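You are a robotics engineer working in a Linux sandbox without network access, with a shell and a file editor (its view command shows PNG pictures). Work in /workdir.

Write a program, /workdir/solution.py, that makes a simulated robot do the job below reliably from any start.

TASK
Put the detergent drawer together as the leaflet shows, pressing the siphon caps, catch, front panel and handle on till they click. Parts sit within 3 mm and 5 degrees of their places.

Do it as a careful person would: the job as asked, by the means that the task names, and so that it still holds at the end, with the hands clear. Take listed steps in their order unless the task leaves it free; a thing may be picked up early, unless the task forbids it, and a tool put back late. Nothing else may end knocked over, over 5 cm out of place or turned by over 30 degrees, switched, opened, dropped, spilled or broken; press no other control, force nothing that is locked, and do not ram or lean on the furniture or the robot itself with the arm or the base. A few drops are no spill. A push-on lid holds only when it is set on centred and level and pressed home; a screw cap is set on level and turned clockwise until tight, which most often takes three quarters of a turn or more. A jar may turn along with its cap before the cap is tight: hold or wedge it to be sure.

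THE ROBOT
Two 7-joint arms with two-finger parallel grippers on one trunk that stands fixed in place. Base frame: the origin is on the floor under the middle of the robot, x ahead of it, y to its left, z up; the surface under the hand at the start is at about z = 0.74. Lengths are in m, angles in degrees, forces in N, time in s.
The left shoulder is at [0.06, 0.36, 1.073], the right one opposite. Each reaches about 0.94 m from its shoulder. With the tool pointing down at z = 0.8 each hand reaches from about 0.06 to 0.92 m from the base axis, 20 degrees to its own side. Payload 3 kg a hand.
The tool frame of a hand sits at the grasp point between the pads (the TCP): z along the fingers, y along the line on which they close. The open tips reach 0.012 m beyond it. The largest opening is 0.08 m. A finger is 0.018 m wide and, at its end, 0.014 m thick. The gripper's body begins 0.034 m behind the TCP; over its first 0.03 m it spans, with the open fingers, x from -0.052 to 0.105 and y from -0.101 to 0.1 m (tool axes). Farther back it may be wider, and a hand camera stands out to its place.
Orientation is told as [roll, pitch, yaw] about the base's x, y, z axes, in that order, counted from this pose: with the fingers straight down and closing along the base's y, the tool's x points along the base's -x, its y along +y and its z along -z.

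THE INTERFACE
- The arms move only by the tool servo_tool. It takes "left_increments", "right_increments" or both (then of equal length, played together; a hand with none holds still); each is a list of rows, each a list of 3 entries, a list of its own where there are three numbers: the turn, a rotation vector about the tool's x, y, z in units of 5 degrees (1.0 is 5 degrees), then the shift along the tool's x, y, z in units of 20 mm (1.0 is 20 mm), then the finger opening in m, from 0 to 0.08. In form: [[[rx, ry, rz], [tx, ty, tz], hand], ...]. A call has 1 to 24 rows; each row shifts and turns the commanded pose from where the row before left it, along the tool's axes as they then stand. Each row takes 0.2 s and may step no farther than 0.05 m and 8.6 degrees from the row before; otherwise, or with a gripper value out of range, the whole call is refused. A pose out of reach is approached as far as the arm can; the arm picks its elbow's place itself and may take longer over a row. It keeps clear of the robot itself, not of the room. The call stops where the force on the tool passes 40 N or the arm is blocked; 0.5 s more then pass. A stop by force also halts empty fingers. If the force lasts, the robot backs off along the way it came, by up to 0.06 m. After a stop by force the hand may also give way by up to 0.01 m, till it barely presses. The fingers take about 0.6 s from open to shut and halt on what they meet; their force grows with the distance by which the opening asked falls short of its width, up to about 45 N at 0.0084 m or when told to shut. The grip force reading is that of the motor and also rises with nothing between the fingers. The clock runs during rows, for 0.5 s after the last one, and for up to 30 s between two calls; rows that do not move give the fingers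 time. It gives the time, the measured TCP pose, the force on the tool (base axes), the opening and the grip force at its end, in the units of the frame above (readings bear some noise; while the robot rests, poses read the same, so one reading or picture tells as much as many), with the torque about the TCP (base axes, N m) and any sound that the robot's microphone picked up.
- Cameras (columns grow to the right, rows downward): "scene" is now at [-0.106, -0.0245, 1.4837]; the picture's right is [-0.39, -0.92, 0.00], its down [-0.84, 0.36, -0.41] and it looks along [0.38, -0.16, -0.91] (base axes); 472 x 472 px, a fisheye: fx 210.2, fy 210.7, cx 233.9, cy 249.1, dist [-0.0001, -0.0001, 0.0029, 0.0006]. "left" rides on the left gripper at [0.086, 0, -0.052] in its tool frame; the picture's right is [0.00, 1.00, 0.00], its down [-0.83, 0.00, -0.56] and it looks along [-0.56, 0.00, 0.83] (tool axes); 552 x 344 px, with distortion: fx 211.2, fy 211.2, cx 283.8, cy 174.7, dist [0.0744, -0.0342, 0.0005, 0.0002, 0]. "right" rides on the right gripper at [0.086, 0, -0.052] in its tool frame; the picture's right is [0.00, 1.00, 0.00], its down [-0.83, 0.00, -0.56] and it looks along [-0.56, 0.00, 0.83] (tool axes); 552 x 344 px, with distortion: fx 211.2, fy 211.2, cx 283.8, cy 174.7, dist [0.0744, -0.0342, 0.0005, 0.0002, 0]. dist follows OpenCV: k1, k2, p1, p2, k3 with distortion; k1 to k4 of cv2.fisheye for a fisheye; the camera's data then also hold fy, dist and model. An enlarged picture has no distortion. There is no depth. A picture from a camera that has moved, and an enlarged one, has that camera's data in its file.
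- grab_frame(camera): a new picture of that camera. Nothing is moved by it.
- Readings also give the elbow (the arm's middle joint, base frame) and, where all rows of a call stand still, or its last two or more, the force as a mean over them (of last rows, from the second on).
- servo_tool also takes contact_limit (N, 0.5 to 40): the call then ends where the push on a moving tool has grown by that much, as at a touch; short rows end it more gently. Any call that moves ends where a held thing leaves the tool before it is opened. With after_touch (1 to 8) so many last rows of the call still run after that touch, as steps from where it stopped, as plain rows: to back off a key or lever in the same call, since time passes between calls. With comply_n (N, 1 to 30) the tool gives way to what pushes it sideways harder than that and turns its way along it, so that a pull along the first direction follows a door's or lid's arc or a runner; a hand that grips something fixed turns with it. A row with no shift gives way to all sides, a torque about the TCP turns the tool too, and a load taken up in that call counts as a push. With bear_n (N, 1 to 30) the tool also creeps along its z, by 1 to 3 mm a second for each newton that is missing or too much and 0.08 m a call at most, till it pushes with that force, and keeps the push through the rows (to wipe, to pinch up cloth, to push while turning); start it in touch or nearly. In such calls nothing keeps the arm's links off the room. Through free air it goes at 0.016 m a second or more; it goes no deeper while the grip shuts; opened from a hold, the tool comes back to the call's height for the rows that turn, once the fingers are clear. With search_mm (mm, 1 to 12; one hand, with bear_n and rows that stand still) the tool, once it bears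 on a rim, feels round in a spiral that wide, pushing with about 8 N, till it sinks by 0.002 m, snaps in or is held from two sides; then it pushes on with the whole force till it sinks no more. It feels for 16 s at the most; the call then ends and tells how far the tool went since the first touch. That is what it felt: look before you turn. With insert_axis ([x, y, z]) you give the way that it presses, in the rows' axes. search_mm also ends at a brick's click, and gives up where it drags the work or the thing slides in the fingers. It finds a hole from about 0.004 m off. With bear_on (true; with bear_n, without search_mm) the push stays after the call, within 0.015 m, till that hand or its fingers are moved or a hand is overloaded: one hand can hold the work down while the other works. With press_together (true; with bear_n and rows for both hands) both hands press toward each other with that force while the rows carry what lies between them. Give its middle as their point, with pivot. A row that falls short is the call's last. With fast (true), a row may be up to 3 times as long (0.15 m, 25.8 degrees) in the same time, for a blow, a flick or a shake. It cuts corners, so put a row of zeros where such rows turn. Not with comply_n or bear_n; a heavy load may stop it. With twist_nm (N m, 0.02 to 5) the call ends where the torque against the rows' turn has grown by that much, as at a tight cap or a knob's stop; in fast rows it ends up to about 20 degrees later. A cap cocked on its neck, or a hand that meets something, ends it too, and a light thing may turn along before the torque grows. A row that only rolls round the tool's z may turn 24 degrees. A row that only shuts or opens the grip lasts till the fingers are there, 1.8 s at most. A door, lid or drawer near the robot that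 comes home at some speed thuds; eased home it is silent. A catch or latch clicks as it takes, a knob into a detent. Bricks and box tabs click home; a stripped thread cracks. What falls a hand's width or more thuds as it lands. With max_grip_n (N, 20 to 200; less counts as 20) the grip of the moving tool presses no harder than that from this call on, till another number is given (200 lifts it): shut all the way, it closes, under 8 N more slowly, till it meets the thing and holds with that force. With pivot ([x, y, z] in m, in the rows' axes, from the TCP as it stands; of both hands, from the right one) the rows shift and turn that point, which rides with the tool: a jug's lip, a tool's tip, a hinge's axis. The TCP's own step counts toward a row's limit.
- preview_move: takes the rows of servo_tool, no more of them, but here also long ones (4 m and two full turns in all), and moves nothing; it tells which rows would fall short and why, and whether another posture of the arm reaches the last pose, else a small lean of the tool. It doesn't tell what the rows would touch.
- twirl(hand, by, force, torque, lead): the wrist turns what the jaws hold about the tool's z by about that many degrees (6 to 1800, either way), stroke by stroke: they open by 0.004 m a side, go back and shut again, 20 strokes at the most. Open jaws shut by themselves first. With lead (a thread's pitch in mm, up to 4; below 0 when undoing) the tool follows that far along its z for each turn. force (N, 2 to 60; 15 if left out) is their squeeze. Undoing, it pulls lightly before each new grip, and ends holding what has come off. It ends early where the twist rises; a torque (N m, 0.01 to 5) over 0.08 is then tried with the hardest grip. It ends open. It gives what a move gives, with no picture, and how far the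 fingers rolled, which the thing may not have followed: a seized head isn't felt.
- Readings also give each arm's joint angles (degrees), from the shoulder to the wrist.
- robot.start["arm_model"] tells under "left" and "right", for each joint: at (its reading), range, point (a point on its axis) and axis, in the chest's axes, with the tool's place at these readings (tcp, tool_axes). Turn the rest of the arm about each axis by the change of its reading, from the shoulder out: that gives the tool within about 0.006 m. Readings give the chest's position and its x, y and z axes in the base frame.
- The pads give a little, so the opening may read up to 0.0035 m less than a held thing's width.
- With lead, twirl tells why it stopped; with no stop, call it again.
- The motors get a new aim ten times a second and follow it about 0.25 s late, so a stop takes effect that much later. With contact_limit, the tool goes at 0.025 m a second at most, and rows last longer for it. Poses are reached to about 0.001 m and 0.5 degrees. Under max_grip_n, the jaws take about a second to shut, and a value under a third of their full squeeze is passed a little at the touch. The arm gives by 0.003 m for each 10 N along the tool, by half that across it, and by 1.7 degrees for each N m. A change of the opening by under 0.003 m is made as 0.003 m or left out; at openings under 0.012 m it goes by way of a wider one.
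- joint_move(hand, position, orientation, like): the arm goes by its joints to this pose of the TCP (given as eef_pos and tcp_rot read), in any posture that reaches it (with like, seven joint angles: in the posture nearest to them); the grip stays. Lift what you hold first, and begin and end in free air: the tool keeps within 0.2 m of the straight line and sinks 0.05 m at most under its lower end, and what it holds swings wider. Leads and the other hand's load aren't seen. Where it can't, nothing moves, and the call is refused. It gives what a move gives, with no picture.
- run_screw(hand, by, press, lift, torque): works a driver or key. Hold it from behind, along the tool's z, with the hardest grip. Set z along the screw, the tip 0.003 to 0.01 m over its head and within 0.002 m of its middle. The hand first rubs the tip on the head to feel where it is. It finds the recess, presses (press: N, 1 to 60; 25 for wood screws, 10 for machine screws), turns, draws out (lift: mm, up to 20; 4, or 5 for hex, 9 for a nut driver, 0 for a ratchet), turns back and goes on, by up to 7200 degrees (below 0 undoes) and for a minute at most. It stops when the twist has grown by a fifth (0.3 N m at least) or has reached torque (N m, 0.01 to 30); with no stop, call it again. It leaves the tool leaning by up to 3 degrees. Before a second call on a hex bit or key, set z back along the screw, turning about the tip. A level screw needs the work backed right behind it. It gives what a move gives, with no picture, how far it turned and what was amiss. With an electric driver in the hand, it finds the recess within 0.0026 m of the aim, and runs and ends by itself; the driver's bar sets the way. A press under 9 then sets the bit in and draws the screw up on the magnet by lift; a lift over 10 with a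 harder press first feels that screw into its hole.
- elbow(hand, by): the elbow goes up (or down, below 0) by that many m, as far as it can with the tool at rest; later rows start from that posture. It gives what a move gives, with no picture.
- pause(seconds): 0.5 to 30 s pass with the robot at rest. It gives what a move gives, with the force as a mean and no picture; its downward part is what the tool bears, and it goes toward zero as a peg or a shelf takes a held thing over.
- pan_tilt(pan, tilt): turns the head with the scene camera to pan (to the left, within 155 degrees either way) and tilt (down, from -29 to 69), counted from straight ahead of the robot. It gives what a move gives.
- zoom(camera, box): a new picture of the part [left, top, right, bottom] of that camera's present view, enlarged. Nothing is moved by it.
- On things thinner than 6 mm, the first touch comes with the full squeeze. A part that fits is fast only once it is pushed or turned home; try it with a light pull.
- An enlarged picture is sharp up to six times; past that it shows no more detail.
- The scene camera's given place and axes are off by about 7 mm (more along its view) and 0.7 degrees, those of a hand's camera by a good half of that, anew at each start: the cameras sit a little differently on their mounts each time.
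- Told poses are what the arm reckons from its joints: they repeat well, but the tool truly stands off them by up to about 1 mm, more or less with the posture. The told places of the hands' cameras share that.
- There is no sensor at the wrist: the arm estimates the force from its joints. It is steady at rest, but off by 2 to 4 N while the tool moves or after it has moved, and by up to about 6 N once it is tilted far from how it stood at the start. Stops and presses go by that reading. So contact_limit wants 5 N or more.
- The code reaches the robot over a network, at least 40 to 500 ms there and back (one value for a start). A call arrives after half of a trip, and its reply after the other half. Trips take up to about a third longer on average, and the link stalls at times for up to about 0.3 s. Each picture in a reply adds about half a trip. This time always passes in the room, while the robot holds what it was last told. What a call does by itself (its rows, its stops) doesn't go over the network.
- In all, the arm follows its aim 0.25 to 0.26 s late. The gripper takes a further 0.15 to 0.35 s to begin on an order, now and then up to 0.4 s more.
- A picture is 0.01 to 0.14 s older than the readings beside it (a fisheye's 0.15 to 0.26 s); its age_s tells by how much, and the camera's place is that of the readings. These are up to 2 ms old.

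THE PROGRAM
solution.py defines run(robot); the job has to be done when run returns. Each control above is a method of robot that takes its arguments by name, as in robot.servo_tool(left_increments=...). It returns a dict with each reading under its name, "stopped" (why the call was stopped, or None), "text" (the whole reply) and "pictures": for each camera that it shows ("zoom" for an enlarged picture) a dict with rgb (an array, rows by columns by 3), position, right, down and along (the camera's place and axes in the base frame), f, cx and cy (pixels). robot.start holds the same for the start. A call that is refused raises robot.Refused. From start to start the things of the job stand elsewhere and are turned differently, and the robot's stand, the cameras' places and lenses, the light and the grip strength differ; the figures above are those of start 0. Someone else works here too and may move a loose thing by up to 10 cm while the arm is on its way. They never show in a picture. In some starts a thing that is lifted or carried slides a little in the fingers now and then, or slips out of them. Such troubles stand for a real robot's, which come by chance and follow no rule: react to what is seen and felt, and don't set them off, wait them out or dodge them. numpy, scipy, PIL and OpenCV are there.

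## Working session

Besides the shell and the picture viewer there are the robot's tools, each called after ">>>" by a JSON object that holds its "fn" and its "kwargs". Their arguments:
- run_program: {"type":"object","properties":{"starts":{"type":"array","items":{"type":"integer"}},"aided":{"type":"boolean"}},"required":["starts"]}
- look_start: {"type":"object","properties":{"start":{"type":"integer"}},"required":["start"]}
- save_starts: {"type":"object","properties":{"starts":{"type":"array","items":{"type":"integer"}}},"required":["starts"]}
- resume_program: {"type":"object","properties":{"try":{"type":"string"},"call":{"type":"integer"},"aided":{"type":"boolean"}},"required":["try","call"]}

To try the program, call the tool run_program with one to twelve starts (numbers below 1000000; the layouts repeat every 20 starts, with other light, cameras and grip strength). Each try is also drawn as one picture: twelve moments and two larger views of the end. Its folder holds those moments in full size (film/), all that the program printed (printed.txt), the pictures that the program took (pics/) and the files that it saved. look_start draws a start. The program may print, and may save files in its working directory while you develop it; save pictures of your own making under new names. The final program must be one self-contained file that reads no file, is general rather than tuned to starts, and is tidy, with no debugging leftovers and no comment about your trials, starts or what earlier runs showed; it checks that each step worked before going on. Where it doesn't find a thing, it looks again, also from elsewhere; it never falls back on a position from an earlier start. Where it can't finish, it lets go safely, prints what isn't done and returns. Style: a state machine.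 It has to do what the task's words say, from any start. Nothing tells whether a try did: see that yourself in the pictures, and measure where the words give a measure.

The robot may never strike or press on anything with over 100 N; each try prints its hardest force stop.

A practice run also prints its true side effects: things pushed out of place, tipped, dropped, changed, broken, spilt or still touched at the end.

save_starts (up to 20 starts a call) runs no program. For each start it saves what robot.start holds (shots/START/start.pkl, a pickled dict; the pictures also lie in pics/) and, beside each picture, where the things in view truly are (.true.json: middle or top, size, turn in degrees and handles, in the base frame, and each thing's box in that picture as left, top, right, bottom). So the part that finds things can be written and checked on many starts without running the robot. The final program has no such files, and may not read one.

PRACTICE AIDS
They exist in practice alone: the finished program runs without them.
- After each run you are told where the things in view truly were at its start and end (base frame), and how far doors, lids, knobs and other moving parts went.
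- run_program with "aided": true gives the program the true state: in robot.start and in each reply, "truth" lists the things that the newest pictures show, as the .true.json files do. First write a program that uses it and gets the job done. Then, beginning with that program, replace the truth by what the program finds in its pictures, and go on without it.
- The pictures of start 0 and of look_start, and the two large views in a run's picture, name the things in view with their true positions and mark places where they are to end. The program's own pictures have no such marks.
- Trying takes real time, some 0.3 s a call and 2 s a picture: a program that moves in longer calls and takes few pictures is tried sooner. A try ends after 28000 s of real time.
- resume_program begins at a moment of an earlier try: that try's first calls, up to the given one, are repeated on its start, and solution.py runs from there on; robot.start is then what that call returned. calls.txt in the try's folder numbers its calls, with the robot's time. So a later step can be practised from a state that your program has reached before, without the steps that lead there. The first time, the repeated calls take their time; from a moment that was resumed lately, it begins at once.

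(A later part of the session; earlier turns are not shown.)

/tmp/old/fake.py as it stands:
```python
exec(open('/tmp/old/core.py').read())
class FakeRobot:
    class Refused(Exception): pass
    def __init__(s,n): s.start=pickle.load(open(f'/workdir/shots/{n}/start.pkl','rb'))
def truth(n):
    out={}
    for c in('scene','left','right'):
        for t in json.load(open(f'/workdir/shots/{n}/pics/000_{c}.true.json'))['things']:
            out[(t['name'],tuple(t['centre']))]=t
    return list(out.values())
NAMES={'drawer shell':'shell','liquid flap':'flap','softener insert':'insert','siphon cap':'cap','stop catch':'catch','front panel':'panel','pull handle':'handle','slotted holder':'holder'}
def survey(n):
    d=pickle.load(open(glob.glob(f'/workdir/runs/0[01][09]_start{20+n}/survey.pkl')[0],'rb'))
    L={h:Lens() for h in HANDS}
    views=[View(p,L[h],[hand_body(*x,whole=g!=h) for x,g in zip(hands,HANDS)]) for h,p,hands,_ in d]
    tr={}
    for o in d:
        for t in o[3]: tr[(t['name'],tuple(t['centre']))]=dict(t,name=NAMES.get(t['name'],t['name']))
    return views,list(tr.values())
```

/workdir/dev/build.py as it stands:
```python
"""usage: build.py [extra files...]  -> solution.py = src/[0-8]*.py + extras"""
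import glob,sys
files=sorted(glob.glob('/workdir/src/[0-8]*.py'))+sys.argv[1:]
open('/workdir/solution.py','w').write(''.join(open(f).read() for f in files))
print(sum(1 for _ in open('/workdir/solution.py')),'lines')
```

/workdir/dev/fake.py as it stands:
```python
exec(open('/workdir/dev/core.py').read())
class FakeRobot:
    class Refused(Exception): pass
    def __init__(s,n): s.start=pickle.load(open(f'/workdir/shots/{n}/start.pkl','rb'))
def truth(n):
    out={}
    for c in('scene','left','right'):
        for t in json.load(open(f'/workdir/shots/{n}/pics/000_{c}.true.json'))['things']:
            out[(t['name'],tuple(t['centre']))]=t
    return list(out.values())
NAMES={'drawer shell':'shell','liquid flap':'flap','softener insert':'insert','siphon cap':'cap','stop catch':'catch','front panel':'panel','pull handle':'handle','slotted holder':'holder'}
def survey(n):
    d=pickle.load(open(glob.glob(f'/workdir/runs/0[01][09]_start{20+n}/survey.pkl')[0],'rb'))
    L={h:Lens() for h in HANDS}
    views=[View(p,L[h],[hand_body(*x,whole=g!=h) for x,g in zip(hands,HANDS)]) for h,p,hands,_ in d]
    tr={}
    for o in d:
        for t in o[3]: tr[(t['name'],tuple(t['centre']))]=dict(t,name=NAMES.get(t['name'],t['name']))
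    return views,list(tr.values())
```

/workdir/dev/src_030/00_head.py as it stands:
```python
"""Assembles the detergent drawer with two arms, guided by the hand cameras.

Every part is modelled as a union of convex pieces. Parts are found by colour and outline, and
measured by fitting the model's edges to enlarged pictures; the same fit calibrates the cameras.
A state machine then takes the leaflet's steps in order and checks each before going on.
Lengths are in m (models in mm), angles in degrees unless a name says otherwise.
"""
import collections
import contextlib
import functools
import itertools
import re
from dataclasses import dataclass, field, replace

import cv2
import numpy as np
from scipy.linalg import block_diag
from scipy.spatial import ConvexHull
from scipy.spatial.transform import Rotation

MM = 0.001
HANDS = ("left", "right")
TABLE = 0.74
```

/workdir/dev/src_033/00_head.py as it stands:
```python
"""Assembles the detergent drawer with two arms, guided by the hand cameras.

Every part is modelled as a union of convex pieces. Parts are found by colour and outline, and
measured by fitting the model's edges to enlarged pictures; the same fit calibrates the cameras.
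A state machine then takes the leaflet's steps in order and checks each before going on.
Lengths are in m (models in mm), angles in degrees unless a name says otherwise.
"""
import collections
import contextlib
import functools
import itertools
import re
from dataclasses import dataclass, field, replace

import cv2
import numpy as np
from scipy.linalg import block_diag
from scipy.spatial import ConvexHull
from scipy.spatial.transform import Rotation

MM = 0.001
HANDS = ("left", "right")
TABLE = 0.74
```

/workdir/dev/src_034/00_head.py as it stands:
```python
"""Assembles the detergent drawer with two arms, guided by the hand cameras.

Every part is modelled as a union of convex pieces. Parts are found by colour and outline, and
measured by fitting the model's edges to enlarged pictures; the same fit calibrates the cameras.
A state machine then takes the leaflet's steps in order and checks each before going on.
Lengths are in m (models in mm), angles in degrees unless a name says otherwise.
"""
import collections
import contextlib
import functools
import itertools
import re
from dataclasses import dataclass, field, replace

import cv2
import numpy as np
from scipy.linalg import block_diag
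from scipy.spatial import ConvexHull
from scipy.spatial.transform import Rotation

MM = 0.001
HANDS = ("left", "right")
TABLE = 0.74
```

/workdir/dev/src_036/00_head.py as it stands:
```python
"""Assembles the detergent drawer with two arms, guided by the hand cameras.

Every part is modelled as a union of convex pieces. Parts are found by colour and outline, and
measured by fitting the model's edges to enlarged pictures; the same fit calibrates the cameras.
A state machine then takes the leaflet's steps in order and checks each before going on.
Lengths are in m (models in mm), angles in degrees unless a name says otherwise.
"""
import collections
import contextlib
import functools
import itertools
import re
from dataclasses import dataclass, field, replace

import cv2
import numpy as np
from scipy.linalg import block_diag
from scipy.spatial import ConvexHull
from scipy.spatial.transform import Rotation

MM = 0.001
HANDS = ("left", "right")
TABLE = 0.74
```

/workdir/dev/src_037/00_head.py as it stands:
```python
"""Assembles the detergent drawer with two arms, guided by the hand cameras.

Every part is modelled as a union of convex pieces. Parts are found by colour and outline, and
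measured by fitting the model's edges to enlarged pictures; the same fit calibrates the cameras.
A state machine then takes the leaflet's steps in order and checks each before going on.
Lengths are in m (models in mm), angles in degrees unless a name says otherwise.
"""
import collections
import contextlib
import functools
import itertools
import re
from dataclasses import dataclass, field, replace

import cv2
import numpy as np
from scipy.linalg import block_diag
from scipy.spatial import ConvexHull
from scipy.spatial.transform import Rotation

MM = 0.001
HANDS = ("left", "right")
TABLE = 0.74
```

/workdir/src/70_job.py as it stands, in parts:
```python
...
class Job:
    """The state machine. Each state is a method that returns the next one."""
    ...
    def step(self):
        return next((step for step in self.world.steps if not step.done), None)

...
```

```bash
cd /workdir && sed -n 300,700p src/70_job.py
```

```text
        arm.load, self.clicks = part, self.rig.clicks
        self.moved.pushes, self.moved.askew, self.moved.done = 0, False, False
        self.world.forget_views()
        if arm.glide(raised(arm.aim, 0.04), 0.008):
            self.world.lose(self.moved)
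            self.release()
            return self.search
        return self.carry

    def carry(self):
        """Brings the part to just above its goal."""
        move, rise = self.move, 0.0 if self.move.then else 0.035
        goal = self.world.shell.pose @ move.rest if move.goal is None else move.goal
        if move.goal is None:
            rise = max(rise, max(body.corners()[:, 2].max() for body in self.world.drawer()) + 9 * MM - goal[2, 3])
        if move.then:
            self.travel(move.then.arm, move.then.arm.parking)
        if self.travel(move.arm, raised(goal, rise) @ inv(move.body.local)):
            return self.survey
        return self.align if move.goal is None else self.hand_over if move.then else self.set_down

    def hand_over(self):
        """The other hand takes the part from the one that holds it out."""
        giver, part = self.move.arm, self.move.body
        take = replace(self.move.then, body=part)
        own = giver.look(part.corners())
        take.arm.opening = OPEN
        if not self.measure_in_hand([own]) or take.arm.glide(take.tool(2 * HOVER)) or take.arm.glide(take.tool(HOVER)):
            return self.put_down
        self.measure_in_hand([own, take.arm.look()])
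        giver.load = None
        if clearance(hand_body(take.tool(), take.opening), [giver.hand()]) < 4 * MM or not self.close_on(take):
            take.arm.grip(take.opening)
            take.arm.glide(take.tool(2 * HOVER))
            giver.load = part
            return self.put_down
        part.ride(None)
        giver.grip(self.move.opening)
        giver.glide(giver.aim @ shift(z=-HOVER), 0.015)
        self.travel(giver, giver.parking)
        self.move = take
        return self.lift

    def set_down(self):
        """Puts the part on the table, to be taken again in another way."""
        move, arm, part = self.move, self.move.arm, self.move.body
        self.measure_in_hand([arm.look(part.corners())])
        if not has_room(move.goal @ inv(part.local), move.opening, self.world.obstacles(), 0.0, 3 * MM):
            held = replace(move, hold=inv(part.local))
            self.move = next(self.planner.set_downs(self.moved, part, [held], [move.rest]), move)
            return self.put_down if self.move is move else self.carry
        arm.home_in(raised(move.goal, 0.025) @ inv(part.local))
        self.lay_down(move.goal, move.rest)
        return self.plan

    def put_down(self):
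        """Puts down a part that sits badly in the fingers."""
        arm, step, goal = self.move.arm, self.moved, self.planner.open_spot(self.move.arm)
        self.travel(arm, raised(goal, 0.05) @ inv(step.part.local))
        self.lay_down(raised(goal, -0.02), goal)
        self.world.lose(step)
        return self.search

    # ---- states: seating

    def align(self):
        """Measures the shell and the held part together, with both hands' cameras."""
        arm, part, world = self.move.arm, self.move.body, self.world
        whole, bodies, before = arm.look(), world.known() + [part], part.local
        if not world.sight(world.shell, [whole], [part]):
            return self.survey
        seated = Body(part.shape, world.shell.pose @ self.move.rest)
        views = [arm.look(np.vstack([part.corners(), seated.corners()]))]
        for view in self.observe(arm, part.centre(), part):
            if pin(view, world.shell, spread(1.5, 1.5, 0.2, 0.3), bodies) > 0.22:
                views.append(view)
        if not self.measure_in_hand(views):
            self.jams += 1
            return self.align if self.jams % 2 else self.put_down
        whole.play = views[0].play = 0.2
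        doubts = {world.shell: spread(1, 0.4, 0.05, 0.5), part: slide_in(arm.pose, part, 1, 1, self.move.play)}
        adjust(doubts, [whole] + views, bodies)
        if not (move := self.planner.reseating(self.step, self.move)):
            return self.put_down
        self.move, (distance, angle) = move, gap(inv(before), inv(part.local))
        return self.insert if distance < 6 * MM and angle < 5 else self.carry

    def insert(self):
        """Lowers the part into its guides, and lifts it again if it meets a rim."""
        move, arm, kind, shell = self.move, self.move.arm, self.step.kind, self.world.shell
        offset = shell.pose[:3, :2] @ RETRIES[self.jams % len(RETRIES)] * MM
        goal = way = shift(*offset) @ shell.pose @ move.rest @ inv(move.body.local)
        arm.home_in(raised(goal, arm.aim[2, 3] - goal[2, 3]))
        for back, height in kind.detour:
            way = shift(*shell.pose[:3, 1] * back * MM) @ goal
            if arm.lower(raised(way, height * MM), 8) > 1.5 * MM:
                break
        depth = move.early or -2.5 * MM
        height = arm.lower(raised(way, depth), 8) + depth
        if height < max(kind.bite * MM, move.early + 2.5 * MM):
            return self.let_go if move.early else self.press
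        self.jams += 1
        arm.glide(raised(arm.aim, kind.entry * MM + 8 * MM - height), 0.008)
        return self.carry if self.jams < len(RETRIES) else self.put_down

    def press(self):
        self.press_down(self.move.arm, (20, 31))
        return self.let_go

    def let_go(self):
        part = self.move.body
        part.carrier, part.local = self.world.shell, self.move.rest
        self.release()
        return self.push if self.needs_click else self.check

    def check(self):
        """Looks whether the part sits in its place."""
        arm, step, world = self.move.arm, self.step, self.world
        arm.grip(OPEN)
        view = arm.look()
        if not world.sight(world.shell, [view]):
            return self.survey
        seen = Body(step.part.shape, step.part.pose)
        score = fit(seen, [view], spread(0.7, 0.7, 0.7, 1), world.known(but=[step.part]))
        distance, angle = gap(seen.pose, step.part.pose)
        step.done = score > 0.25 and distance < 3 * MM and angle < 4
        return self.plan

    def push(self):
        """Presses the part home with the shut fingertips, and feels whether it stands as high as it should."""
        step, kind = self.step, self.step.kind
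        if not (move := self.planner.pushing(step)):
            return self.give_up
        arm, goal = move.arm, move.tool()
        crown = apply(step.part.pose, np.array(kind.crown) * MM)
        goal[:3, 3] = crown - goal[:3, 2] * TIP
        goal = raised(goal, crown[2] - hand_body(goal, 0.0, False).corners()[:, 2].min())
        arm.opening = 0.0
        if self.travel(arm, raised(goal, 0.05)) or arm.home_in(raised(goal, 0.05)):
            return self.survey
        if arm.lower(raised(goal, -6 * MM), 8) > 3 * MM:
            self.press_down(arm, (20, 31, 38))
        level = abs(arm.pose[2, 3] - goal[2, 3]) < 3 * MM
        arm.glide(raised(arm.aim, HOVER), 0.015)
        step.pushes += 1
        step.done = level and (not self.needs_click or step.pushes > 1)
        if not step.done:
            self.world.lose(step)
        return self.plan

    # ---- states: the end

    def finish(self):
        self.withdraw()
        print("The drawer is put together.")

    def give_up(self):
        """Puts down what a hand holds, withdraws and tells what is not done."""
        print("Not done:", ", ".join(step.name for step in self.world.steps if not step.done))
        if self.move and self.move.arm.load:
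            with contextlib.suppress(Slipped):
                self.put_down()
            self.move.arm.load = None
        self.withdraw()


def run(robot):
    job = Job(robot)
    job.run(job.survey)
```

```bash
cd /workdir && cat >> src/00_head.py <<'EOF'
FLOOR = TABLE + 4 * MM      # the top of the shell's floor
EOF
tail -5 src/00_head.py; awk 'length > 120 {print FILENAME": "FNR}' src/*.py; cat dev/t_case.py; cat dev/res.sh; cat dev/resume.py; cat dev/one_step.py; cat dev/log.py
```

```text
MM = 0.001
HANDS = ("left", "right")
TABLE = 0.74
FLOOR = TABLE + 4 * MM      # the top of the shell's floor
"""usage: t_case.py RUN:SNAP:STEPINDEX ...  plans from logged snapshots"""
exec(open('/workdir/dev/replay.py').read())
def describe(m,w):
    if m is None: return 'NO PLAN'
    if m.body is w.shell: return 'slide'
    if not m.width: return 'drag %s %s'%(m.arm.name,((m.goal-m.body.pose)[:2,3]*1e3).round())
    s="%s %s w%.0f lean %.0f ease %.0f hold %s"%([x.name for x in w.steps if x.part is m.body][0],m.arm.name[0],m.width*1e3,lean_of(m.tool()),gap(m.ease,np.eye(4))[1],show(m.hold))
    if m.then: return s+' HAND %.0f/%.0f at %s -> %s %s'%(lean_of(m.goal@m.hold),lean_of(m.goal@m.then.hold),(m.goal[:3,3]*100).round(),show(m.then.hold),'seat early %.0f'%(m.then.early*1e3) if m.then.goal is None else 'down')
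    return s+(' seat early %.0f'%(m.early*1e3) if m.goal is None else ' down '+show(m.rest))
if __name__=='__main__':
  for a in sys.argv[1:]:
    run,snap,idx=a.split(':'); w,P=offline(run,snap); s=w.steps[int(idx)]; t=time.time()
    if s.askew and (np.abs(apply(inv(w.shell.pose),s.part.centre()))<w.shell.shape.high)[:2].all(): s.part.ride(w.shell)
    m=P.plan(s); print(a,s.name,describe(m,w),'easy' if P.limits is EASY else 'TIGHT','%.0fs'%(time.time()-t),flush=True)
#!/bin/bash
cd /workdir; echo "$@" > dev/resume_at.txt; python3 dev/build.py dev/log.py dev/resume.py dev/one_step.py


# ======== practice only: goes on from a snapshot of an earlier try (dev/resume_at.txt: "RUN SNAPSHOT [STATE]")
import glob
def restore_job(robot, run, snap):
    folder = glob.glob('/workdir/runs/' + run + '*')[0]; d = pickle.load(open(glob.glob(folder + '/' + snap + '*.pkl')[0], 'rb'))
    first = pickle.load(open('/workdir/shots/%d/start.pkl' % (int(re.search(r'start(\d+)', folder)[1]) % 20), 'rb'))
    class R:
        Refused = robot.Refused; start = {**first, **robot.start}
        def __getattr__(s, k): return getattr(robot, k)
    job = _J[0] = Job(R()); w = job.world; job.calibrated = True; _C[0] = d['call']; job.jams = d['jams']; job.clicks = -d['clicks']
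    w.shell.pose, w.holder.pose, w.leaflet = d['shell'], d['holder'], [Body(SHAPES['leaflet'], p) for p in d['leaflet']]
    w.table = t = Table.__new__(Table); t.chart = Chart([])
    files = glob.glob(folder + '/table.pkl')
    t.to_edge = pickle.load(open(files[0], 'rb')) if files else np.load('/workdir/dev/worlds/edge%d.npy' % (int(re.search(r'start(\d+)', folder)[1]) % 20))
    t.clutter = [Body(Shape([p / MM], step=8.0), pose) for p, pose in d['clutter']]
    arms = dict(zip(HANDS, job.rig.arms)); car = {None: None, 'shell': w.shell, 'holder': w.holder, **arms}
    for a, l, s in zip(job.rig.arms, d['lens'], d['arms']): a.lens.error, a.lens.cast = l; a.aim, a.opening = s[:2]
    for s, p, done, askew, places in zip(w.steps, d['parts'], d['done'], d['askew'], d['places']):
        s.put(p and Body(s.kind.shape, p[1], car[p[0]]), askew); s.done = done
        s.places = [Body(s.kind.shape, shift(*(c - s.kind.shape.middle))) for c in places]
        if p and p[0] in arms: arms[p[0]].load = s.part
    w.fixed = list(w.steps)
    if m := d['move']:
        m = tuple(m) + (np.eye(4), 0.0)[len(m) - 6:]
        job.move = Move(arms[m[0]], w.steps[m[1]].part if m[1] >= 0 else w.shell, m[2], m[6], m[3], m[8] if len(m) > 8 else m[3] + 0.012, 0, m[4], m[5], m[7])
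        if len(m) > 9 and (t := m[9]): job.move.then = Move(job.rig.other(job.move.arm), job.move.body, t[0], np.eye(4), t[1], t[2], 0, *t[3:])
    return job, d.get('next')
def run(robot):
    words = open('/workdir/dev/resume_at.txt').read().split(); t0 = time.time()
    job, state = restore_job(robot, *words[:2]); state = words[2] if len(words) > 2 else state
    try:
        if state == 'test': exec(open('/workdir/dev/resume_test.py').read(), {**globals(), 'job': job})
        else: job.run(getattr(job, state))
    except Exception: log(traceback.format_exc()); print(traceback.format_exc()[-600:])
    log('END t%.0f calls %d views %d cpu %.0f real %.0f' % (job.rig.readings['t'], _C[0], _N[0], time.process_time(), time.time() - t0))


# ======== practice only: ends when the first step is done
_plan4 = Job.plan; _FIRST = []
def plan(self):
    if not _FIRST: _FIRST.append(self.step)
    return None if _FIRST[0].done else _plan4(self)
Job.plan = plan
MOST_SURVEYS = 1


# ======== practice logging (not part of the final program)
import pickle, time, traceback, sys
np.set_printoptions(precision=2, suppress=True, linewidth=200)
_LOG = open('log.txt', 'w'); _N = [0]; _J = [None]; _C = [0]
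def log(*a): print(*a, file=_LOG, flush=True)
def show(T): return '[%.1f %.1f %.1f | %.1f %.1f %.1f]' % (*(T[:3, 3] * 1000), *Rotation.from_matrix(T[:3, :3]).as_euler('xyz', degrees=True))
def _snapshot(job):
    w = job.world
    def car(b): return None if b.carrier is None else 'shell' if b.carrier is w.shell else 'holder' if b.carrier is w.holder else b.carrier.name
    m = job.move; steps = w.__dict__.setdefault('fixed', list(w.steps))
    return dict(shell=w.shell.pose, holder=w.holder.pose, leaflet=[b.pose for b in w.leaflet], parts=[s.part and (car(s.part), s.part.local, s.part.pose) for s in steps],
                done=[s.done for s in steps], askew=[s.askew for s in steps], places=[[b.centre() for b in s.places] for s in steps], clutter=w.table and [(c.shape.pieces[0], c.pose) for c in w.table.clutter], lens=[(a.lens.error, a.lens.cast) for a in job.rig.arms], call=_C[0], clicks=job.rig.clicks - job.clicks,
                arms=[(a.aim, a.opening, a.pose, a.width) for a in job.rig.arms], jams=job.jams,
                move=m and (m.arm.name, next((i for i, s in enumerate(steps) if s.part is m.body), -1), m.hold, m.width, m.goal, m.rest, m.ease, m.early, m.opening, m.then and (m.then.hold, m.then.width, m.then.opening, m.then.goal, m.then.rest, m.then.early)))
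_look = Arm.look
def look(self, points=None):
    v = _look(self, points); _N[0] += 1; v.n = _N[0]
    pic = dict(rgb=cv2.imencode('.png', v.rgb)[1], position=v.told[:3, 3], right=v.told[:3, 0], down=v.told[:3, 1], along=v.told[:3, 2], f=v.f, cx=v.middle[0], cy=v.middle[1], dist=v.bend)
    pickle.dump(dict(hand=self.name, pic=pic, before=_snapshot(_J[0]), truth=self.rig.readings.get('truth'), state=_S[0]), open('v%03d.pkl' % v.n, 'wb'))
    return v
Arm.look = look
_call = Rig.call
def call(self, control, **k):
    r = _call(self, control, **k); _C[0] += 1
    if control in ('servo_tool', 'joint_move', 'elbow'):
        h = k.get('hand') or ('left' if 'left_increments' in k else 'right'); a = self.arms[h == 'right']
        heard = [l for l in r['text'].split('\n') if l.startswith('heard')]
        opts = {x: y for x, y in k.items() if 'increments' not in x and control == 'servo_tool'}
        if r['stopped'] or heard or (opts and opts != {'contact_limit': 15}) or control == 'joint_move':
            log('    c%d' % _C[0], h[0], control[:5], opts, 'z%.1f' % ((a.pose[2, 3] - TABLE) * 1e3), 'F', np.array(r[h + '_contact_force']), 'w%.1f' % (a.width * 1e3), re.sub(r'\(.*?\)|the force on the tool changed by as much as was asked|; the commanded pose now lies.*?got', '', r['stopped'] or '')[:170], *heard)
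    return r
Rig.call = call
_play = Arm.play
def play(self, poses, **k):
    r = _play(self, poses, **k)
    if r == 'fell short': log('    FELL SHORT', self.name, show(poses[-1]), show(self.pose), self.joints)
    elif len(poses) > 6 and not k:
        d = np.abs(self.solve(self.aim)[0][0] - self.joints).max()
        if d > 35: log('    posture off', self.name, round(d), self.joints)
    return r
Arm.play = play
_home = Arm.home_in
def home_in(self, goal):
    c = _C[0]; r = _home(self, goal)
    if _S[0] == 'insert' or _C[0] - c > 2: log('    home', _C[0] - c, show(inv(goal) @ self.pose))
    return r
Arm.home_in = home_in
_fit = fit
def fit(body, views, doubt, others=(), tries=60):
    p = body.pose; s = _fit(body, views, doubt, others, tries)
    if _S[0] not in ('survey', 'search') and tries > 10:
        name = [k for k, x in SHAPES.items() if x is body.shape][0]
        log('    fit', name, [v.n for v in views], '%.2f' % s, show(inv(p) @ body.pose))
    return s
_S = ['']; _W = [0]
_grip = Arm.grip
def grip(self, opening):
    _grip(self, opening)
    if opening == 0: _W[0] = self.width; log('    shut w%.1f' % (self.width * 1e3))
Arm.grip = grip
def _wrap(name):
    f = getattr(Job, name)
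    def g(self):
        _S[0] = name; t = time.process_time()
        log('%s %s c%d t%.0f v%d' % (name.upper(), self.step and self.step.name, _C[0], self.rig.readings['t'], _N[0]))
        r = f(self); m = self.move
        if name == 'plan' and m and r in (self.approach, self.drag): log('    move', m.arm.name, self.moved and self.moved.name, 'seat' if m.goal is None else show(m.goal), 'pick', show(m.tool()), 'w%.0f cost %.1f early %.0f' % (m.width * 1e3, m.cost, m.early * 1e3))
        if name == 'plan' and r == self.approach and m.then: log('    then', show(m.goal @ m.hold), show(m.goal @ m.then.hold), 'take', show(m.then.hold), 'give', show(m.hold), 'early %.0f' % (m.then.early * 1e3))
        if name == 'plan' and r == self.survey: log('    ! no plan')
        if name == 'align' and m.arm.load: log('    in hand', show(m.body.local @ m.hold), 'shell', show(self.world.shell.pose))
        if name in ('insert', 'press') and m.arm.load: log('    part at', show(inv(self.world.shell.pose @ m.rest) @ m.body.pose))
        if name == 'survey': log('    lens', [np.r_[a.lens.error[:3] * 1e3, np.degrees(a.lens.error[3:6])] for a in self.rig.arms], 'shell', show(self.world.shell.pose), [s.part and (s.part.centre()[:2] * 1e3).round().astype(int).tolist() for s in self.world.steps if s.kind.stand is None])
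        if time.process_time() - t > 6: log('    cpu %.0f' % (time.process_time() - t))
        if name == 'survey' and self.world.table: pickle.dump(self.world.table.to_edge, open('table.pkl', 'wb'))
        if name == 'grasp' and r == self.plan: log('    ! missed w%.1f' % (_W[0] * 1e3))
        pickle.dump(dict(_snapshot(self), next=r and r.__name__), open('s%03d_%s.pkl' % (_C[0], name), 'wb'))
        return r
    g.__name__ = name
    setattr(Job, name, g)
for _n in STATES if 'STATES' in globals() else 'survey search put_down plan approach grasp slide drag lift carry hand_over set_down align insert press let_go push check dropped finish give_up'.split(): _wrap(_n)
_find = World.find
def find(self, step, views, place):
    r = _find(self, step, views, place); rig = _J[0].rig
    want = dict(cap='siphon', flap='flap', insert='insert', catch='catch', panel='panel', handle='handle').get(step.name, step.name)
    ts = [t for t in rig.readings.get('truth') or [] if want in t['name']]
    log('    find', step.name, [v.n for v in views], (place * 1e3).round(), r and (show(step.part.pose), (step.part.centre() * 1e3).round(), 'tilt %.0f' % np.degrees(np.arccos(step.part.pose[2, 2]))), 'truth', [(t['centre'], t['yaw'], t['tilt']) for t in ts])
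    log('    !', 'not found' if not r else ('in shell' if step.part.carrier else 'askew') if step.askew else 'at seat' if step.part.carrier else 'level')
    return r
World.find = find
_settle = World.settle
def settle(self, views, lenses=()):
    r = _settle(self, views, lenses); log('    settle', np.array(r), 'wobble', np.array([np.linalg.norm(v.wobble[:3]) * 1e3 for v in views])); return r
World.settle = settle
def run(robot):
    job = _J[0] = Job(robot); t0 = time.time()
    try: job.run(job.survey)
    except Exception: log(traceback.format_exc()); print(traceback.format_exc()[-600:])
    log('END t%.0f calls %d views %d cpu %.0f real %.0f' % (job.rig.readings['t'], _C[0], _N[0], time.process_time(), time.time() - t0))
```

```bash
cd /workdir && sed -i 's/s.part.ride(w.shell)$/s.part.ride(w.shell); w.keep_on_floor(s.part)/' dev/t_case.py && cat dev/replay.py dev/t_reg.py && timeout 500 python3 dev/t_case.py 038_start268:s085_plan:2
```

```text
exec(open('/workdir/dev/fake.py').read())
class FakeArm:
    def __init__(s,name,st): s.name=name; s.aim,s.opening,s.pose,s.width=st
def restore(snap,layout=None):
    w=World(); w.shell.pose=snap['shell']; w.holder.pose=snap['holder']; w.leaflet=[Body(SHAPES['leaflet'],p) for p in snap['leaflet']]
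    w.arms={h:FakeArm(h,a) for h,a in zip(HANDS,snap['arms'])}
    w.lenses={h:Lens(*[x.copy() for x in l]) for h,l in zip(HANDS,snap['lens'])}
    car={None:None,'shell':w.shell,'holder':w.holder,**w.arms}
    for s,p,d in zip(w.steps,snap['parts'],snap['done']):
        s.part=p and Body(s.kind.shape,p[1],car[p[0]]); s.done=d
    for s,a in zip(w.steps,snap.get('askew',[])): s.askew=a
    return w
def load(run,n,lenses=None):
    d=pickle.load(open(glob.glob(f'/workdir/runs/{run}*/v{n:03d}.pkl')[0],'rb')); w=restore(d['before'])
    pic=dict(d['pic'],rgb=cv2.imdecode(d['pic']['rgb'],1))
    v=View(pic,(lenses or w.lenses)[d['hand']],[hand_body(a.pose,a.width,h!=d['hand']) for h,a in w.arms.items()]+([Body(PALM_SHAPE,w.arms[d['hand']].pose)] if 'PALM' in globals() else []))
    v.n,v.hand,v.state,v.truth,v.world,v.snap=n,d['hand'],d['state'],d['truth'],w,d['before']
    return v
def everything(w): return w.known()+[s.part for s in w.steps if s.part and s.part not in w.known()]
def offline(run,snap):
    """world + planner from a state snapshot"""
    folder=glob.glob('/workdir/runs/'+run+'*')[0]; d=pickle.load(open(sorted(glob.glob(folder+'/'+snap+'*.pkl'))[0],'rb')); n=int(re.search(r'start(\d+)',folder)[1])%20
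    w=restore(d); w.table=t=Table.__new__(Table); t.chart=Chart([]); t.to_edge=np.load(f'/workdir/dev/worlds/edge{n}.npy')
    t.clutter=[Body(Shape([p/MM],step=8.0),pose) for p,pose in d.get('clutter') or []]
    rig=Rig(FakeRobot(n))
    for a,s in zip(rig.arms,d['arms']): a.aim=a.pose=s[0]
    return w,Planner(rig,w)
"""usage: [SRC=dir] t_reg.py  plans again from every logged snapshot that follows a search of an askew part"""
__name__='x'
exec(open('/workdir/dev/t_case.py').read())
import signal
def alarm(*a): raise TimeoutError
signal.signal(signal.SIGALRM,alarm)
seen=set()
for f in sorted(glob.glob('/workdir/runs/02[6-9]*/s*_search.pkl')+glob.glob('/workdir/runs/03*/s*_search.pkl')):
    d=pickle.load(open(f,'rb')); run=f.split('/')[3]
    if d['next']!='plan' or not any(d['askew']) or any(p is None for p in d['parts']): continue
    i=d['askew'].index(True); key=(run,i,tuple((d['parts'][i][2][:3,3]/0.02).round()))
    if key in seen: continue
    seen.add(key)
    w,P=offline(run,f.split('/')[-1][:-4]); s=w.stray() or next(s for s in w.steps if not s.done); t=time.time(); signal.alarm(120)
    try: m=P.plan(s); r=describe(m,w)+(' easy' if P.limits is EASY else ' TIGHT')
    except TimeoutError: r='TIMEOUT'
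    signal.alarm(0); print(run,f.split('/')[-1][:4],s.name,'|',r,'| %.0fs'%(time.time()-t),flush=True)
038_start268:s085_plan:2 short divider flap r w3 lean 0 ease 0 hold [0.0 0.0 54.5 | -180.00 0.00 -180.00] down [550.0 -539.0 741.5 | 90.00 0.00 0.00] TIGHT 151s
```

```bash
cd /workdir && ls runs/038_start268 | grep '^s' | sed -n 25,70p | tr '\n' ' '; grep -n "DROPPED" -A40 runs/038_start268/log.txt | cut -c1-220 | head -70; cat dev/pic.py
```

```text
s070_lift.pkl s073_dropped.pkl s085_plan.pkl s085_search.pkl s093_plan.pkl s093_survey.pkl s101_plan.pkl s101_survey.pkl s109_plan.pkl s109_survey.pkl s117_plan.pkl s117_survey.pkl s125_plan.pkl s125_survey.pkl s133_plan.pkl s133_survey.pkl s135_give_up.pkl solution.py 74:DROPPED short divider c72 t150 v19
75-SEARCH short divider c73 t151 v19
76-    find short divider [20, 21, 22, 23] [ 697. -181.  760.] ('[625.5 -183.5 745.6 | -90.9 1.3 -95.7]', array([ 656., -187.,  745.]), 'tilt 91') truth []
77-    ! in shell
78-    cpu 13
79-PLAN short divider c85 t176 v23
80-    ! no plan
81-    cpu 149
82-SURVEY short divider c85 t176 v23
83-    settle [0.38 0.41 0.48 0.46] wobble [0.5  0.55 0.58 0.54]
84-    lens [array([ 4.08,  0.42, -1.2 ,  0.5 ,  0.32,  0.14]), array([  0.96,   1.21, -13.98,   0.15,  -0.21,  -0.  ])] shell [683.6 -239.1 740.0 | 0.0 0.0 -9.3] [[542, -238], [491, -248], [509, -84], [463, -408], [630,
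85-    cpu 6
86-PLAN short divider c93 t221 v27
87-    ! no plan
88-    cpu 117
89-SURVEY short divider c93 t221 v27
90-    settle [0.37 0.41 0.48 0.46] wobble [0.53 0.42 0.6  0.54]
91-    lens [array([ 4.08,  0.42, -1.2 ,  0.5 ,  0.32,  0.14]), array([  0.96,   1.21, -13.98,   0.15,  -0.21,  -0.  ])] shell [683.5 -238.9 740.0 | 0.0 -0.0 -9.3] [[542, -238], [490, -248], [509, -84], [463, -408], [630
92-    cpu 7
93-PLAN short divider c101 t265 v31
94-    ! no plan
95-    cpu 125
96-SURVEY short divider c101 t265 v31
97-    settle [0.38 0.42 0.49 0.45] wobble [0.57 0.51 0.64 0.41]
98-    lens [array([ 4.08,  0.42, -1.2 ,  0.5 ,  0.32,  0.14]), array([  0.96,   1.21, -13.98,   0.15,  -0.21,  -0.  ])] shell [683.6 -238.9 740.0 | 0.0 -0.0 -9.3] [[542, -238], [491, -248], [509, -84], [463, -408], [630
99-    cpu 6
100-PLAN short divider c109 t309 v35
101-    ! no plan
102-    cpu 117
103-SURVEY short divider c109 t309 v35
104-    settle [0.38 0.42 0.49 0.45] wobble [0.62 0.41 0.55 0.55]
105-    lens [array([ 4.08,  0.42, -1.2 ,  0.5 ,  0.32,  0.14]), array([  0.96,   1.21, -13.98,   0.15,  -0.21,  -0.  ])] shell [683.4 -239.1 740.0 | 0.0 0.0 -9.3] [[542, -238], [490, -248], [509, -84], [463, -408], [630
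106-PLAN short divider c117 t353 v39
107-    ! no plan
108-    cpu 110
109-SURVEY short divider c117 t353 v39
110-    settle [0.37 0.42 0.48 0.46] wobble [0.54 0.43 0.6  0.45]
111-    lens [array([ 4.08,  0.42, -1.2 ,  0.5 ,  0.32,  0.14]), array([  0.96,   1.21, -13.98,   0.15,  -0.21,  -0.  ])] shell [683.6 -239.0 740.0 | 0.0 0.0 -9.3] [[542, -238], [491, -248], [509, -84], [463, -408], [630
112-PLAN short divider c125 t397 v43
113-    ! no plan
114-    cpu 110
"""usage: pic.py RUN n[,n..] [stepindex|x,y,z] [size]  -> /tmp/o.png, crops of logged views with the model drawn in"""
exec(open('/workdir/dev/replay.py').read())
ims=[]; run=sys.argv[1]; size=int(sys.argv[4]) if len(sys.argv)>4 else 220
for n in sys.argv[2].split(','):
    v=load(run,int(n)); w=v.world
    if len(sys.argv)>3:
        c=np.array([float(x) for x in sys.argv[3].split(',')]) if ',' in sys.argv[3] else w.steps[int(sys.argv[3])].part.centre()
        p=v.project(c[None])[0][0]; im=cv2.resize(cv2.getRectSubPix(np.ascontiguousarray(v.rgb),(size,size*3//4),tuple(map(float,p))),(440,330),interpolation=cv2.INTER_CUBIC)
    else: im=np.ascontiguousarray(v.rgb)
    cv2.putText(im,n,(3,12),0,0.45,(255,255,0),1); ims.append(im)
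pack(ims,'/tmp/o.png',1330)
```

```bash
cd /workdir && echo "038_start268 s073_dropped" > dev/resume_at.txt && cat > dev/few_steps.py <<'EOF'


# ======== practice only: ends when all steps of the first open picture are done
_plan5 = Job.plan; _FIRST = []
def plan(self):
    if not _FIRST: _FIRST.append(self.step.picture)
    return None if all(s.done for s in self.world.steps if s.picture <= _FIRST[0]) else _plan5(self)
Job.plan = plan
MOST_SURVEYS = 2
EOF
python3 dev/build.py dev/log.py dev/resume.py dev/few_steps.py && sed -n 70,76p runs/038_start268/calls.txt | cut -c1-150
```

```text
2668 lines
70 145.3 s servo_tool
71 148.6 s servo_tool
72 150.1 s pause
73 150.9 s servo_tool
74 152.3 s servo_tool
75 152.4 s grab_frame
76 157.9 s servo_tool
```

>>> {"fn": "resume_program", "kwargs": {"try": "runs/038_start268", "call": 73}}

```text
start 268: the program ran to its end; ended at 645 s after 175 calls; force stops 0; side effects: none; picture: runs/040_start268/film.png
truly, at the start (base frame, m): drawer shell middle [0.683, -0.242, 0.765], turned -9.0 degrees; long divider middle [0.617, 0.163, 0.781], turned -16.0 degrees; short divider middle [0.549, 0.123, 0.781], turned -106.0 degrees; liquid flap middle [0.58, 0.234, 0.781], turned -106.0 degrees; softener insert middle [0.509, -0.084, 0.77], turned 16.0 degrees; siphon cap middle [0.543, -0.237, 0.749], turned -166.0 degrees; siphon cap middle [0.492, -0.248, 0.756], turned -117.0 degrees; stop catch middle [0.465, -0.408, 0.748], turned -13.0 degrees; front panel middle [0.674, 0.147, 0.788], turned -106.0 degrees; pull handle middle [0.631, -0.45, 0.754], turned 98.0 degrees; slotted holder middle [0.617, 0.163, 0.757], turned -106.0 degrees
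truly, at the end (base frame, m): drawer shell middle [0.683, -0.226, 0.765], turned -11.0 degrees; long divider middle [0.695, -0.225, 0.775], turned -11.0 degrees; short divider middle [0.67, -0.145, 0.745], turned -106.0 degrees; liquid flap middle [0.651, -0.216, 0.775], turned -10.0 degrees; softener insert middle [0.509, -0.084, 0.77], turned 16.0 degrees; siphon cap middle [0.543, -0.237, 0.749], turned -166.0 degrees; siphon cap middle [0.492, -0.248, 0.756], turned -117.0 degrees; stop catch middle [0.465, -0.408, 0.748], turned -13.0 degrees; front panel middle [0.674, 0.147, 0.788], turned -106.0 degrees; pull handle middle [0.631, -0.45, 0.754], turned 98.0 degrees
Not done: short divider, cap, cap, insert, catch, panel, handle
```

```bash
cd /workdir && cut -c1-230 runs/040_start268/log.txt
```

```text
SEARCH short divider c73 t151 v0
    find short divider [1, 2, 3, 4] [ 697. -181.  760.] ('[625.7 -183.4 746.8 | 91.0 -0.9 84.5]', array([ 657., -186.,  746.]), 'tilt 91') truth []
    ! in shell
    cpu 14
PLAN short divider c85 t176 v4
    move right flap [550.0 -554.5 740.8 | 30.0 0.0 -0.0] pick [650.1 -232.6 798.2 | -180.0 -0.0 -9.3] w3 cost 5.9 early 0
    cpu 69
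APPROACH short divider c85 t176 v4
    fit shell [5] 0.59 [0.2 -0.5 -0.3 | -0.0 -0.0 -0.0]
    fit flap [5] 0.72 [-0.1 -0.4 -0.0 | 0.2 0.0 -0.0]
GRASP short divider c89 t211 v5
    c91 r servo {'contact_limit': 8} z58.5 F [-0.3  0.2 -0.5] w9.9 
    shut w3.0
LIFT short divider c92 t217 v5
CARRY flap c93 t218 v5
SET_DOWN flap c96 t229 v5
    fit flap [6] 0.76 [0.1 0.5 -0.1 | 0.0 -0.1 -0.1]
    fit flap [6] 0.75 [5.5 0.5 -1.5 | -0.0 -4.5 -0.0]
    fit flap [6] 0.75 [7.6 0.4 -1.9 | -0.0 -6.6 -0.0]
    c100 r servo {'contact_limit': 6} z48.5 F [-0.7  1.2  2.4] w3.0 stopped in row 11 : 
PLAN flap c102 t236 v6
    move right short divider [626.4 -198.9 746.8 | 91.0 -0.9 84.5] pick [658.1 -179.3 760.2 | 180.0 0.0 180.0] w0 cost 0.0 early 0
DRAG flap c102 t236 v6
    c105 r servo {'contact_limit': 6} z18.2 F [0.6 2.4 2.6] w0.0 stopped in row 15 : 
    c106 r servo {'bear_n': 6} z18.2 F [-1.6  4.2  5.1] w0.0 
SEARCH flap c107 t251 v6
    find short divider [7, 8, 9, 10] [ 657. -202.  760.] ('[627.2 -196.7 747.0 | 91.2 -1.1 84.6]', array([ 658., -200.,  746.]), 'tilt 91') truth []
    ! in shell
    cpu 13
PLAN flap c118 t272 v10
    move right short divider [610.0 1.0 741.5 | 90.0 0.0 0.0] pick [636.2 -197.6 757.0 | -178.9 1.2 -5.3] w62 cost 2.2 early 0
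APPROACH flap c118 t272 v10
    fit shell [11] 0.62 [-0.3 -0.3 -0.0 | -0.0 0.0 0.1]
    fit short divider [11, 7, 8, 9, 10] 0.29 [0.6 -0.3 0.3 | 0.1 -0.2 0.1]
GRASP flap c123 t302 v11
    c126 r servo {'contact_limit': 8} z16.9 F [-0.4  1.2  0.1] w73.6 
    shut w0.0
    ! missed w0.0
PLAN flap c129 t312 v11
SEARCH flap c129 t312 v11
    find short divider [12, 13, 14, 15] [ 658. -199.  760.] ('[748.6 -121.2 744.6 | -3.5 -0.3 169.3]', array([ 748., -123.,  776.]), 'tilt 4') truth []
    ! askew
    cpu 13
PLAN flap c142 t335 v15
    move right flap [498.0 -23.8 958.2 | 55.6 -10.8 -173.6] pick [583.5 -561.5 751.8 | -180.0 0.0 -180.0] w45 cost 1.9 early 0
    then [467.8 -14.4 985.3 | -145.6 10.8 6.4] [532.2 14.4 974.7 | -123.0 -15.0 -180.0] take [-34.5 0.0 41.5 | 180.0 -7.5 -0.0] give [33.5 10.3 22.5 | -90.0 0.0 180.0] early 26
APPROACH flap c142 t335 v15
    fit flap [16] 0.74 [-0.5 0.0 -1.2 | 0.0 1.0 0.0]
    fit flap [16] 0.74 [-0.5 0.0 -1.2 | 0.0 1.0 0.0]
    fit flap [16] 0.11 [4.0 -0.0 2.3 | -0.0 -3.0 0.0]
    fit flap [16] 0.21 [-8.2 0.0 -3.8 | -0.0 17.1 -0.0]
    fit flap [16] 0.08 [-1.9 0.0 1.5 | 0.0 -2.8 0.0]
    fit flap [16] 0.74 [-0.2 0.0 5.1 | 0.0 1.0 0.0]
GRASP flap c145 t355 v16
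    c147 r servo {'contact_limit': 8} z11.9 F [1.4 0.4 0.6] w57.0 
    shut w43.7
LIFT flap c148 t361 v16
CARRY flap c149 t362 v16
HAND_OVER flap c154 t372 v16
    fit flap [17] 0.66 [0.4 -0.1 -0.2 | 0.0 0.2 -0.0]
    fit flap [17] 0.66 [0.5 -0.0 -0.2 | 0.1 0.2 0.0]
    fit flap [17] 0.66 [0.5 -0.0 -0.2 | 0.1 0.2 0.0]
    fit flap [17] 0.66 [0.4 -5.3 3.5 | -15.1 0.3 0.2]
    fit flap [17] 0.59 [0.5 5.7 -2.7 | 14.6 0.2 0.0]
    fit flap [17, 18] 0.68 [-0.2 0.7 -0.1 | 0.5 0.0 -0.5]
    fit flap [17, 18] 0.68 [-0.2 0.7 -0.1 | 0.5 0.1 -0.6]
    fit flap [17, 18] 0.68 [-0.2 0.7 -0.1 | 0.5 0.1 -0.6]
    fit flap [17, 18] 0.53 [-0.7 -1.9 3.2 | -11.8 0.2 -0.1]
    fit flap [17, 18] 0.67 [-0.3 7.4 -1.9 | 16.5 0.3 -0.5]
    c161 l servo {'contact_limit': 8} z235.3 F [-0.4 -0.4  0.6] w15.0 
    shut w2.3
LIFT flap c167 t393 v18
CARRY flap c168 t395 v18
ALIGN flap c171 t404 v18
    fit shell [19] 0.63 [1.5 6.4 0.4 | -0.0 -0.0 0.1]
    fit shell [21] 0.56 [-1.2 -0.5 -0.4 | 0.0 -0.0 -0.1]
    fit flap [20, 21] 0.50 [-0.5 0.2 0.7 | 0.2 2.4 -0.1]
    fit flap [20, 21] 0.50 [-0.5 0.2 0.7 | 0.2 2.6 -0.0]
    fit flap [20, 21] 0.50 [-0.5 0.2 0.7 | 0.2 2.6 -0.0]
    in hand [0.7 -0.1 -1.1 | 0.3 -2.6 0.1] shell [684.1 -223.0 740.4 | -0.0 -0.0 -10.8]
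INSERT flap c175 t409 v21
    home 1 [-0.1 -0.4 -0.6 | 0.1 0.0 0.1]
    c177 l servo {'contact_limit': 8} z70.1 F [-1.7  0.1  0.5] w2.3 
    part at [0.1 1.2 25.5 | 0.1 -0.0 0.0]
LET_GO flap c177 t414 v21
CHECK flap c179 t417 v21
    fit shell [22] 0.55 [0.2 0.2 0.2 | -0.0 -0.0 0.0]
    fit flap [22] 0.64 [0.1 0.0 0.1 | 0.3 0.0 0.5]
PLAN short divider c181 t419 v22
    move right short divider seat pick [748.2 -124.9 805.0 | -176.5 0.3 -10.7] w3 cost 0.0 early 0
APPROACH short divider c181 t419 v22
    posture off left 36 [ 14.3 -32.7 -33.7 148.6 -20.1  61.   -4.9]
    fit short divider [23] 0.68 [0.8 0.6 0.0 | 0.4 -0.0 -0.3]
GRASP short divider c187 t433 v23
    c189 r servo {'contact_limit': 8} z65.2 F [-0.7  0.   1.8] w15.0 
    shut w0.0
    ! missed w0.0
PLAN short divider c192 t442 v23
SEARCH short divider c192 t442 v23
    find short divider [24, 25, 26, 27] [ 747. -123.  760.] ('[841.8 21.6 745.8 | 2.7 2.9 -90.2]', array([840.,  20., 777.]), 'tilt 4') truth []
    ! askew
    cpu 12
PLAN short divider c201 t460 v27
    move left short divider [610.0 -56.8 741.3 | -60.0 0.0 -0.0] pick [838.3 19.7 783.6 | 176.6 32.6 177.9] w62 cost 6.6 early 0
APPROACH short divider c201 t460 v27
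    fit short divider [28, 24, 25, 26, 27] 0.30 [1.2 -0.0 0.1 | 0.0 -0.4 -0.0]
GRASP short divider c206 t487 v28
    c209 l servo {'contact_limit': 8} z44.9 F [ 1.1 -0.6  0.1] w74.1 
    shut w0.0
    ! missed w0.0
PLAN short divider c212 t497 v28
SEARCH short divider c212 t497 v28
    find short divider [29, 30, 31, 32] [840.  19. 760.] ('[862.0 0.3 830.3 | -167.0 -28.4 105.6]', array([851.,  12., 804.]), 'tilt 149') truth []
    ! askew
    cpu 11
PLAN short divider c221 t507 v32
    ! no plan
    cpu 25
SURVEY short divider c221 t507 v32
    settle [0.38 0.41 0.48 0.44] wobble [0.52 0.45 0.61 0.43]
    lens [array([ 4.08,  0.42, -1.2 ,  0.5 ,  0.32,  0.14]), array([  0.96,   1.21, -13.98,   0.15,  -0.21,  -0.  ])] shell [683.3 -223.1 740.0 | 0.0 0.0 -10.9] [[491, -248], [542, -238], [509, -84], [463, -408], [630, -450]]
    cpu 7
PLAN short divider c229 t550 v36
    ! no plan
    cpu 25
SURVEY short divider c229 t550 v36
    settle [0.37 0.41 0.48 0.44 0.   0.49 0.34 0.36] wobble [0.29 0.59 0.54 0.47 1.04 0.45 0.43 0.26]
    lens [array([ 4.08,  0.42, -1.2 ,  0.5 ,  0.32,  0.14]), array([  0.96,   1.21, -13.98,   0.15,  -0.21,  -0.  ])] shell [683.4 -223.5 740.0 | 0.0 0.0 -10.8] [[491, -249], [542, -238], [508, -84], [464, -409], [630, -449]]
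    cpu 10
PLAN short divider c245 t608 v44
    ! no plan
    cpu 26
GIVE_UP short divider c245 t608 v44
END t645 calls 248 views 44 cpu 241 real 658
```

View /workdir/runs/040_start268/film.png

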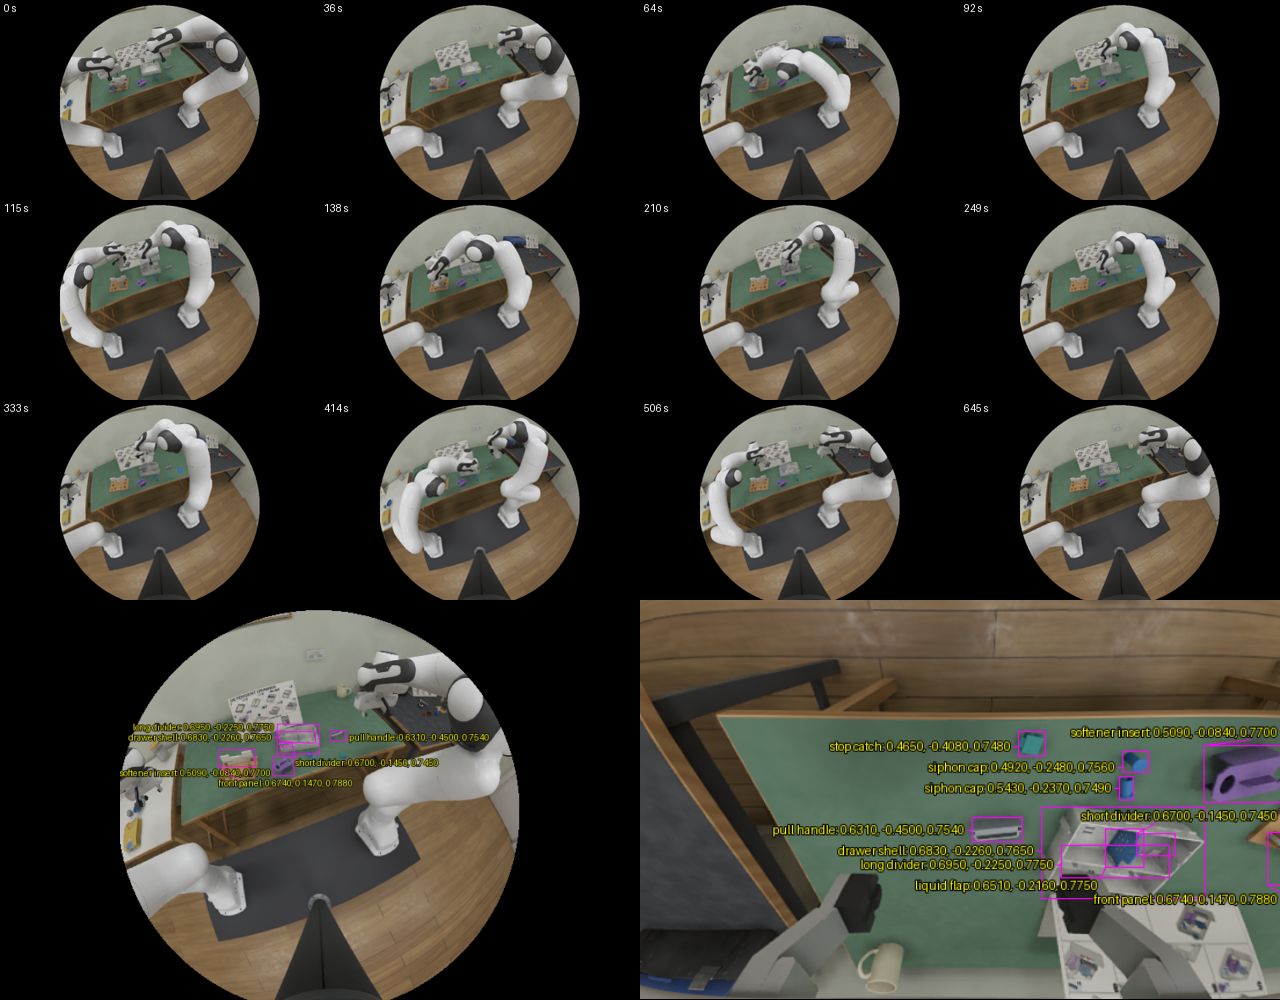

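```bash
cd /workdir && cat dev/over.py; python3 dev/pic.py 040_start268 11,12,13,14,15,7 0.66,-0.18,0.746 200
```

```text
"""usage: over.py RUN SNAP n,n [scale] -> /tmp/o.png: logged views with the model of that snapshot drawn in"""
exec(open('/workdir/dev/replay.py').read())
run,snap=sys.argv[1:3]; ims=[]
d=pickle.load(open(sorted(glob.glob('/workdir/runs/'+run+'*/'+snap+'*.pkl'))[0],'rb')); w=restore(d)
for n in sys.argv[3].split(','):
    v=load(run,int(n)); ims.append(overlay(v,everything(w),float(sys.argv[4]) if len(sys.argv)>4 else 1.3,n))
pack(ims,'/tmp/o.png',1500)
```

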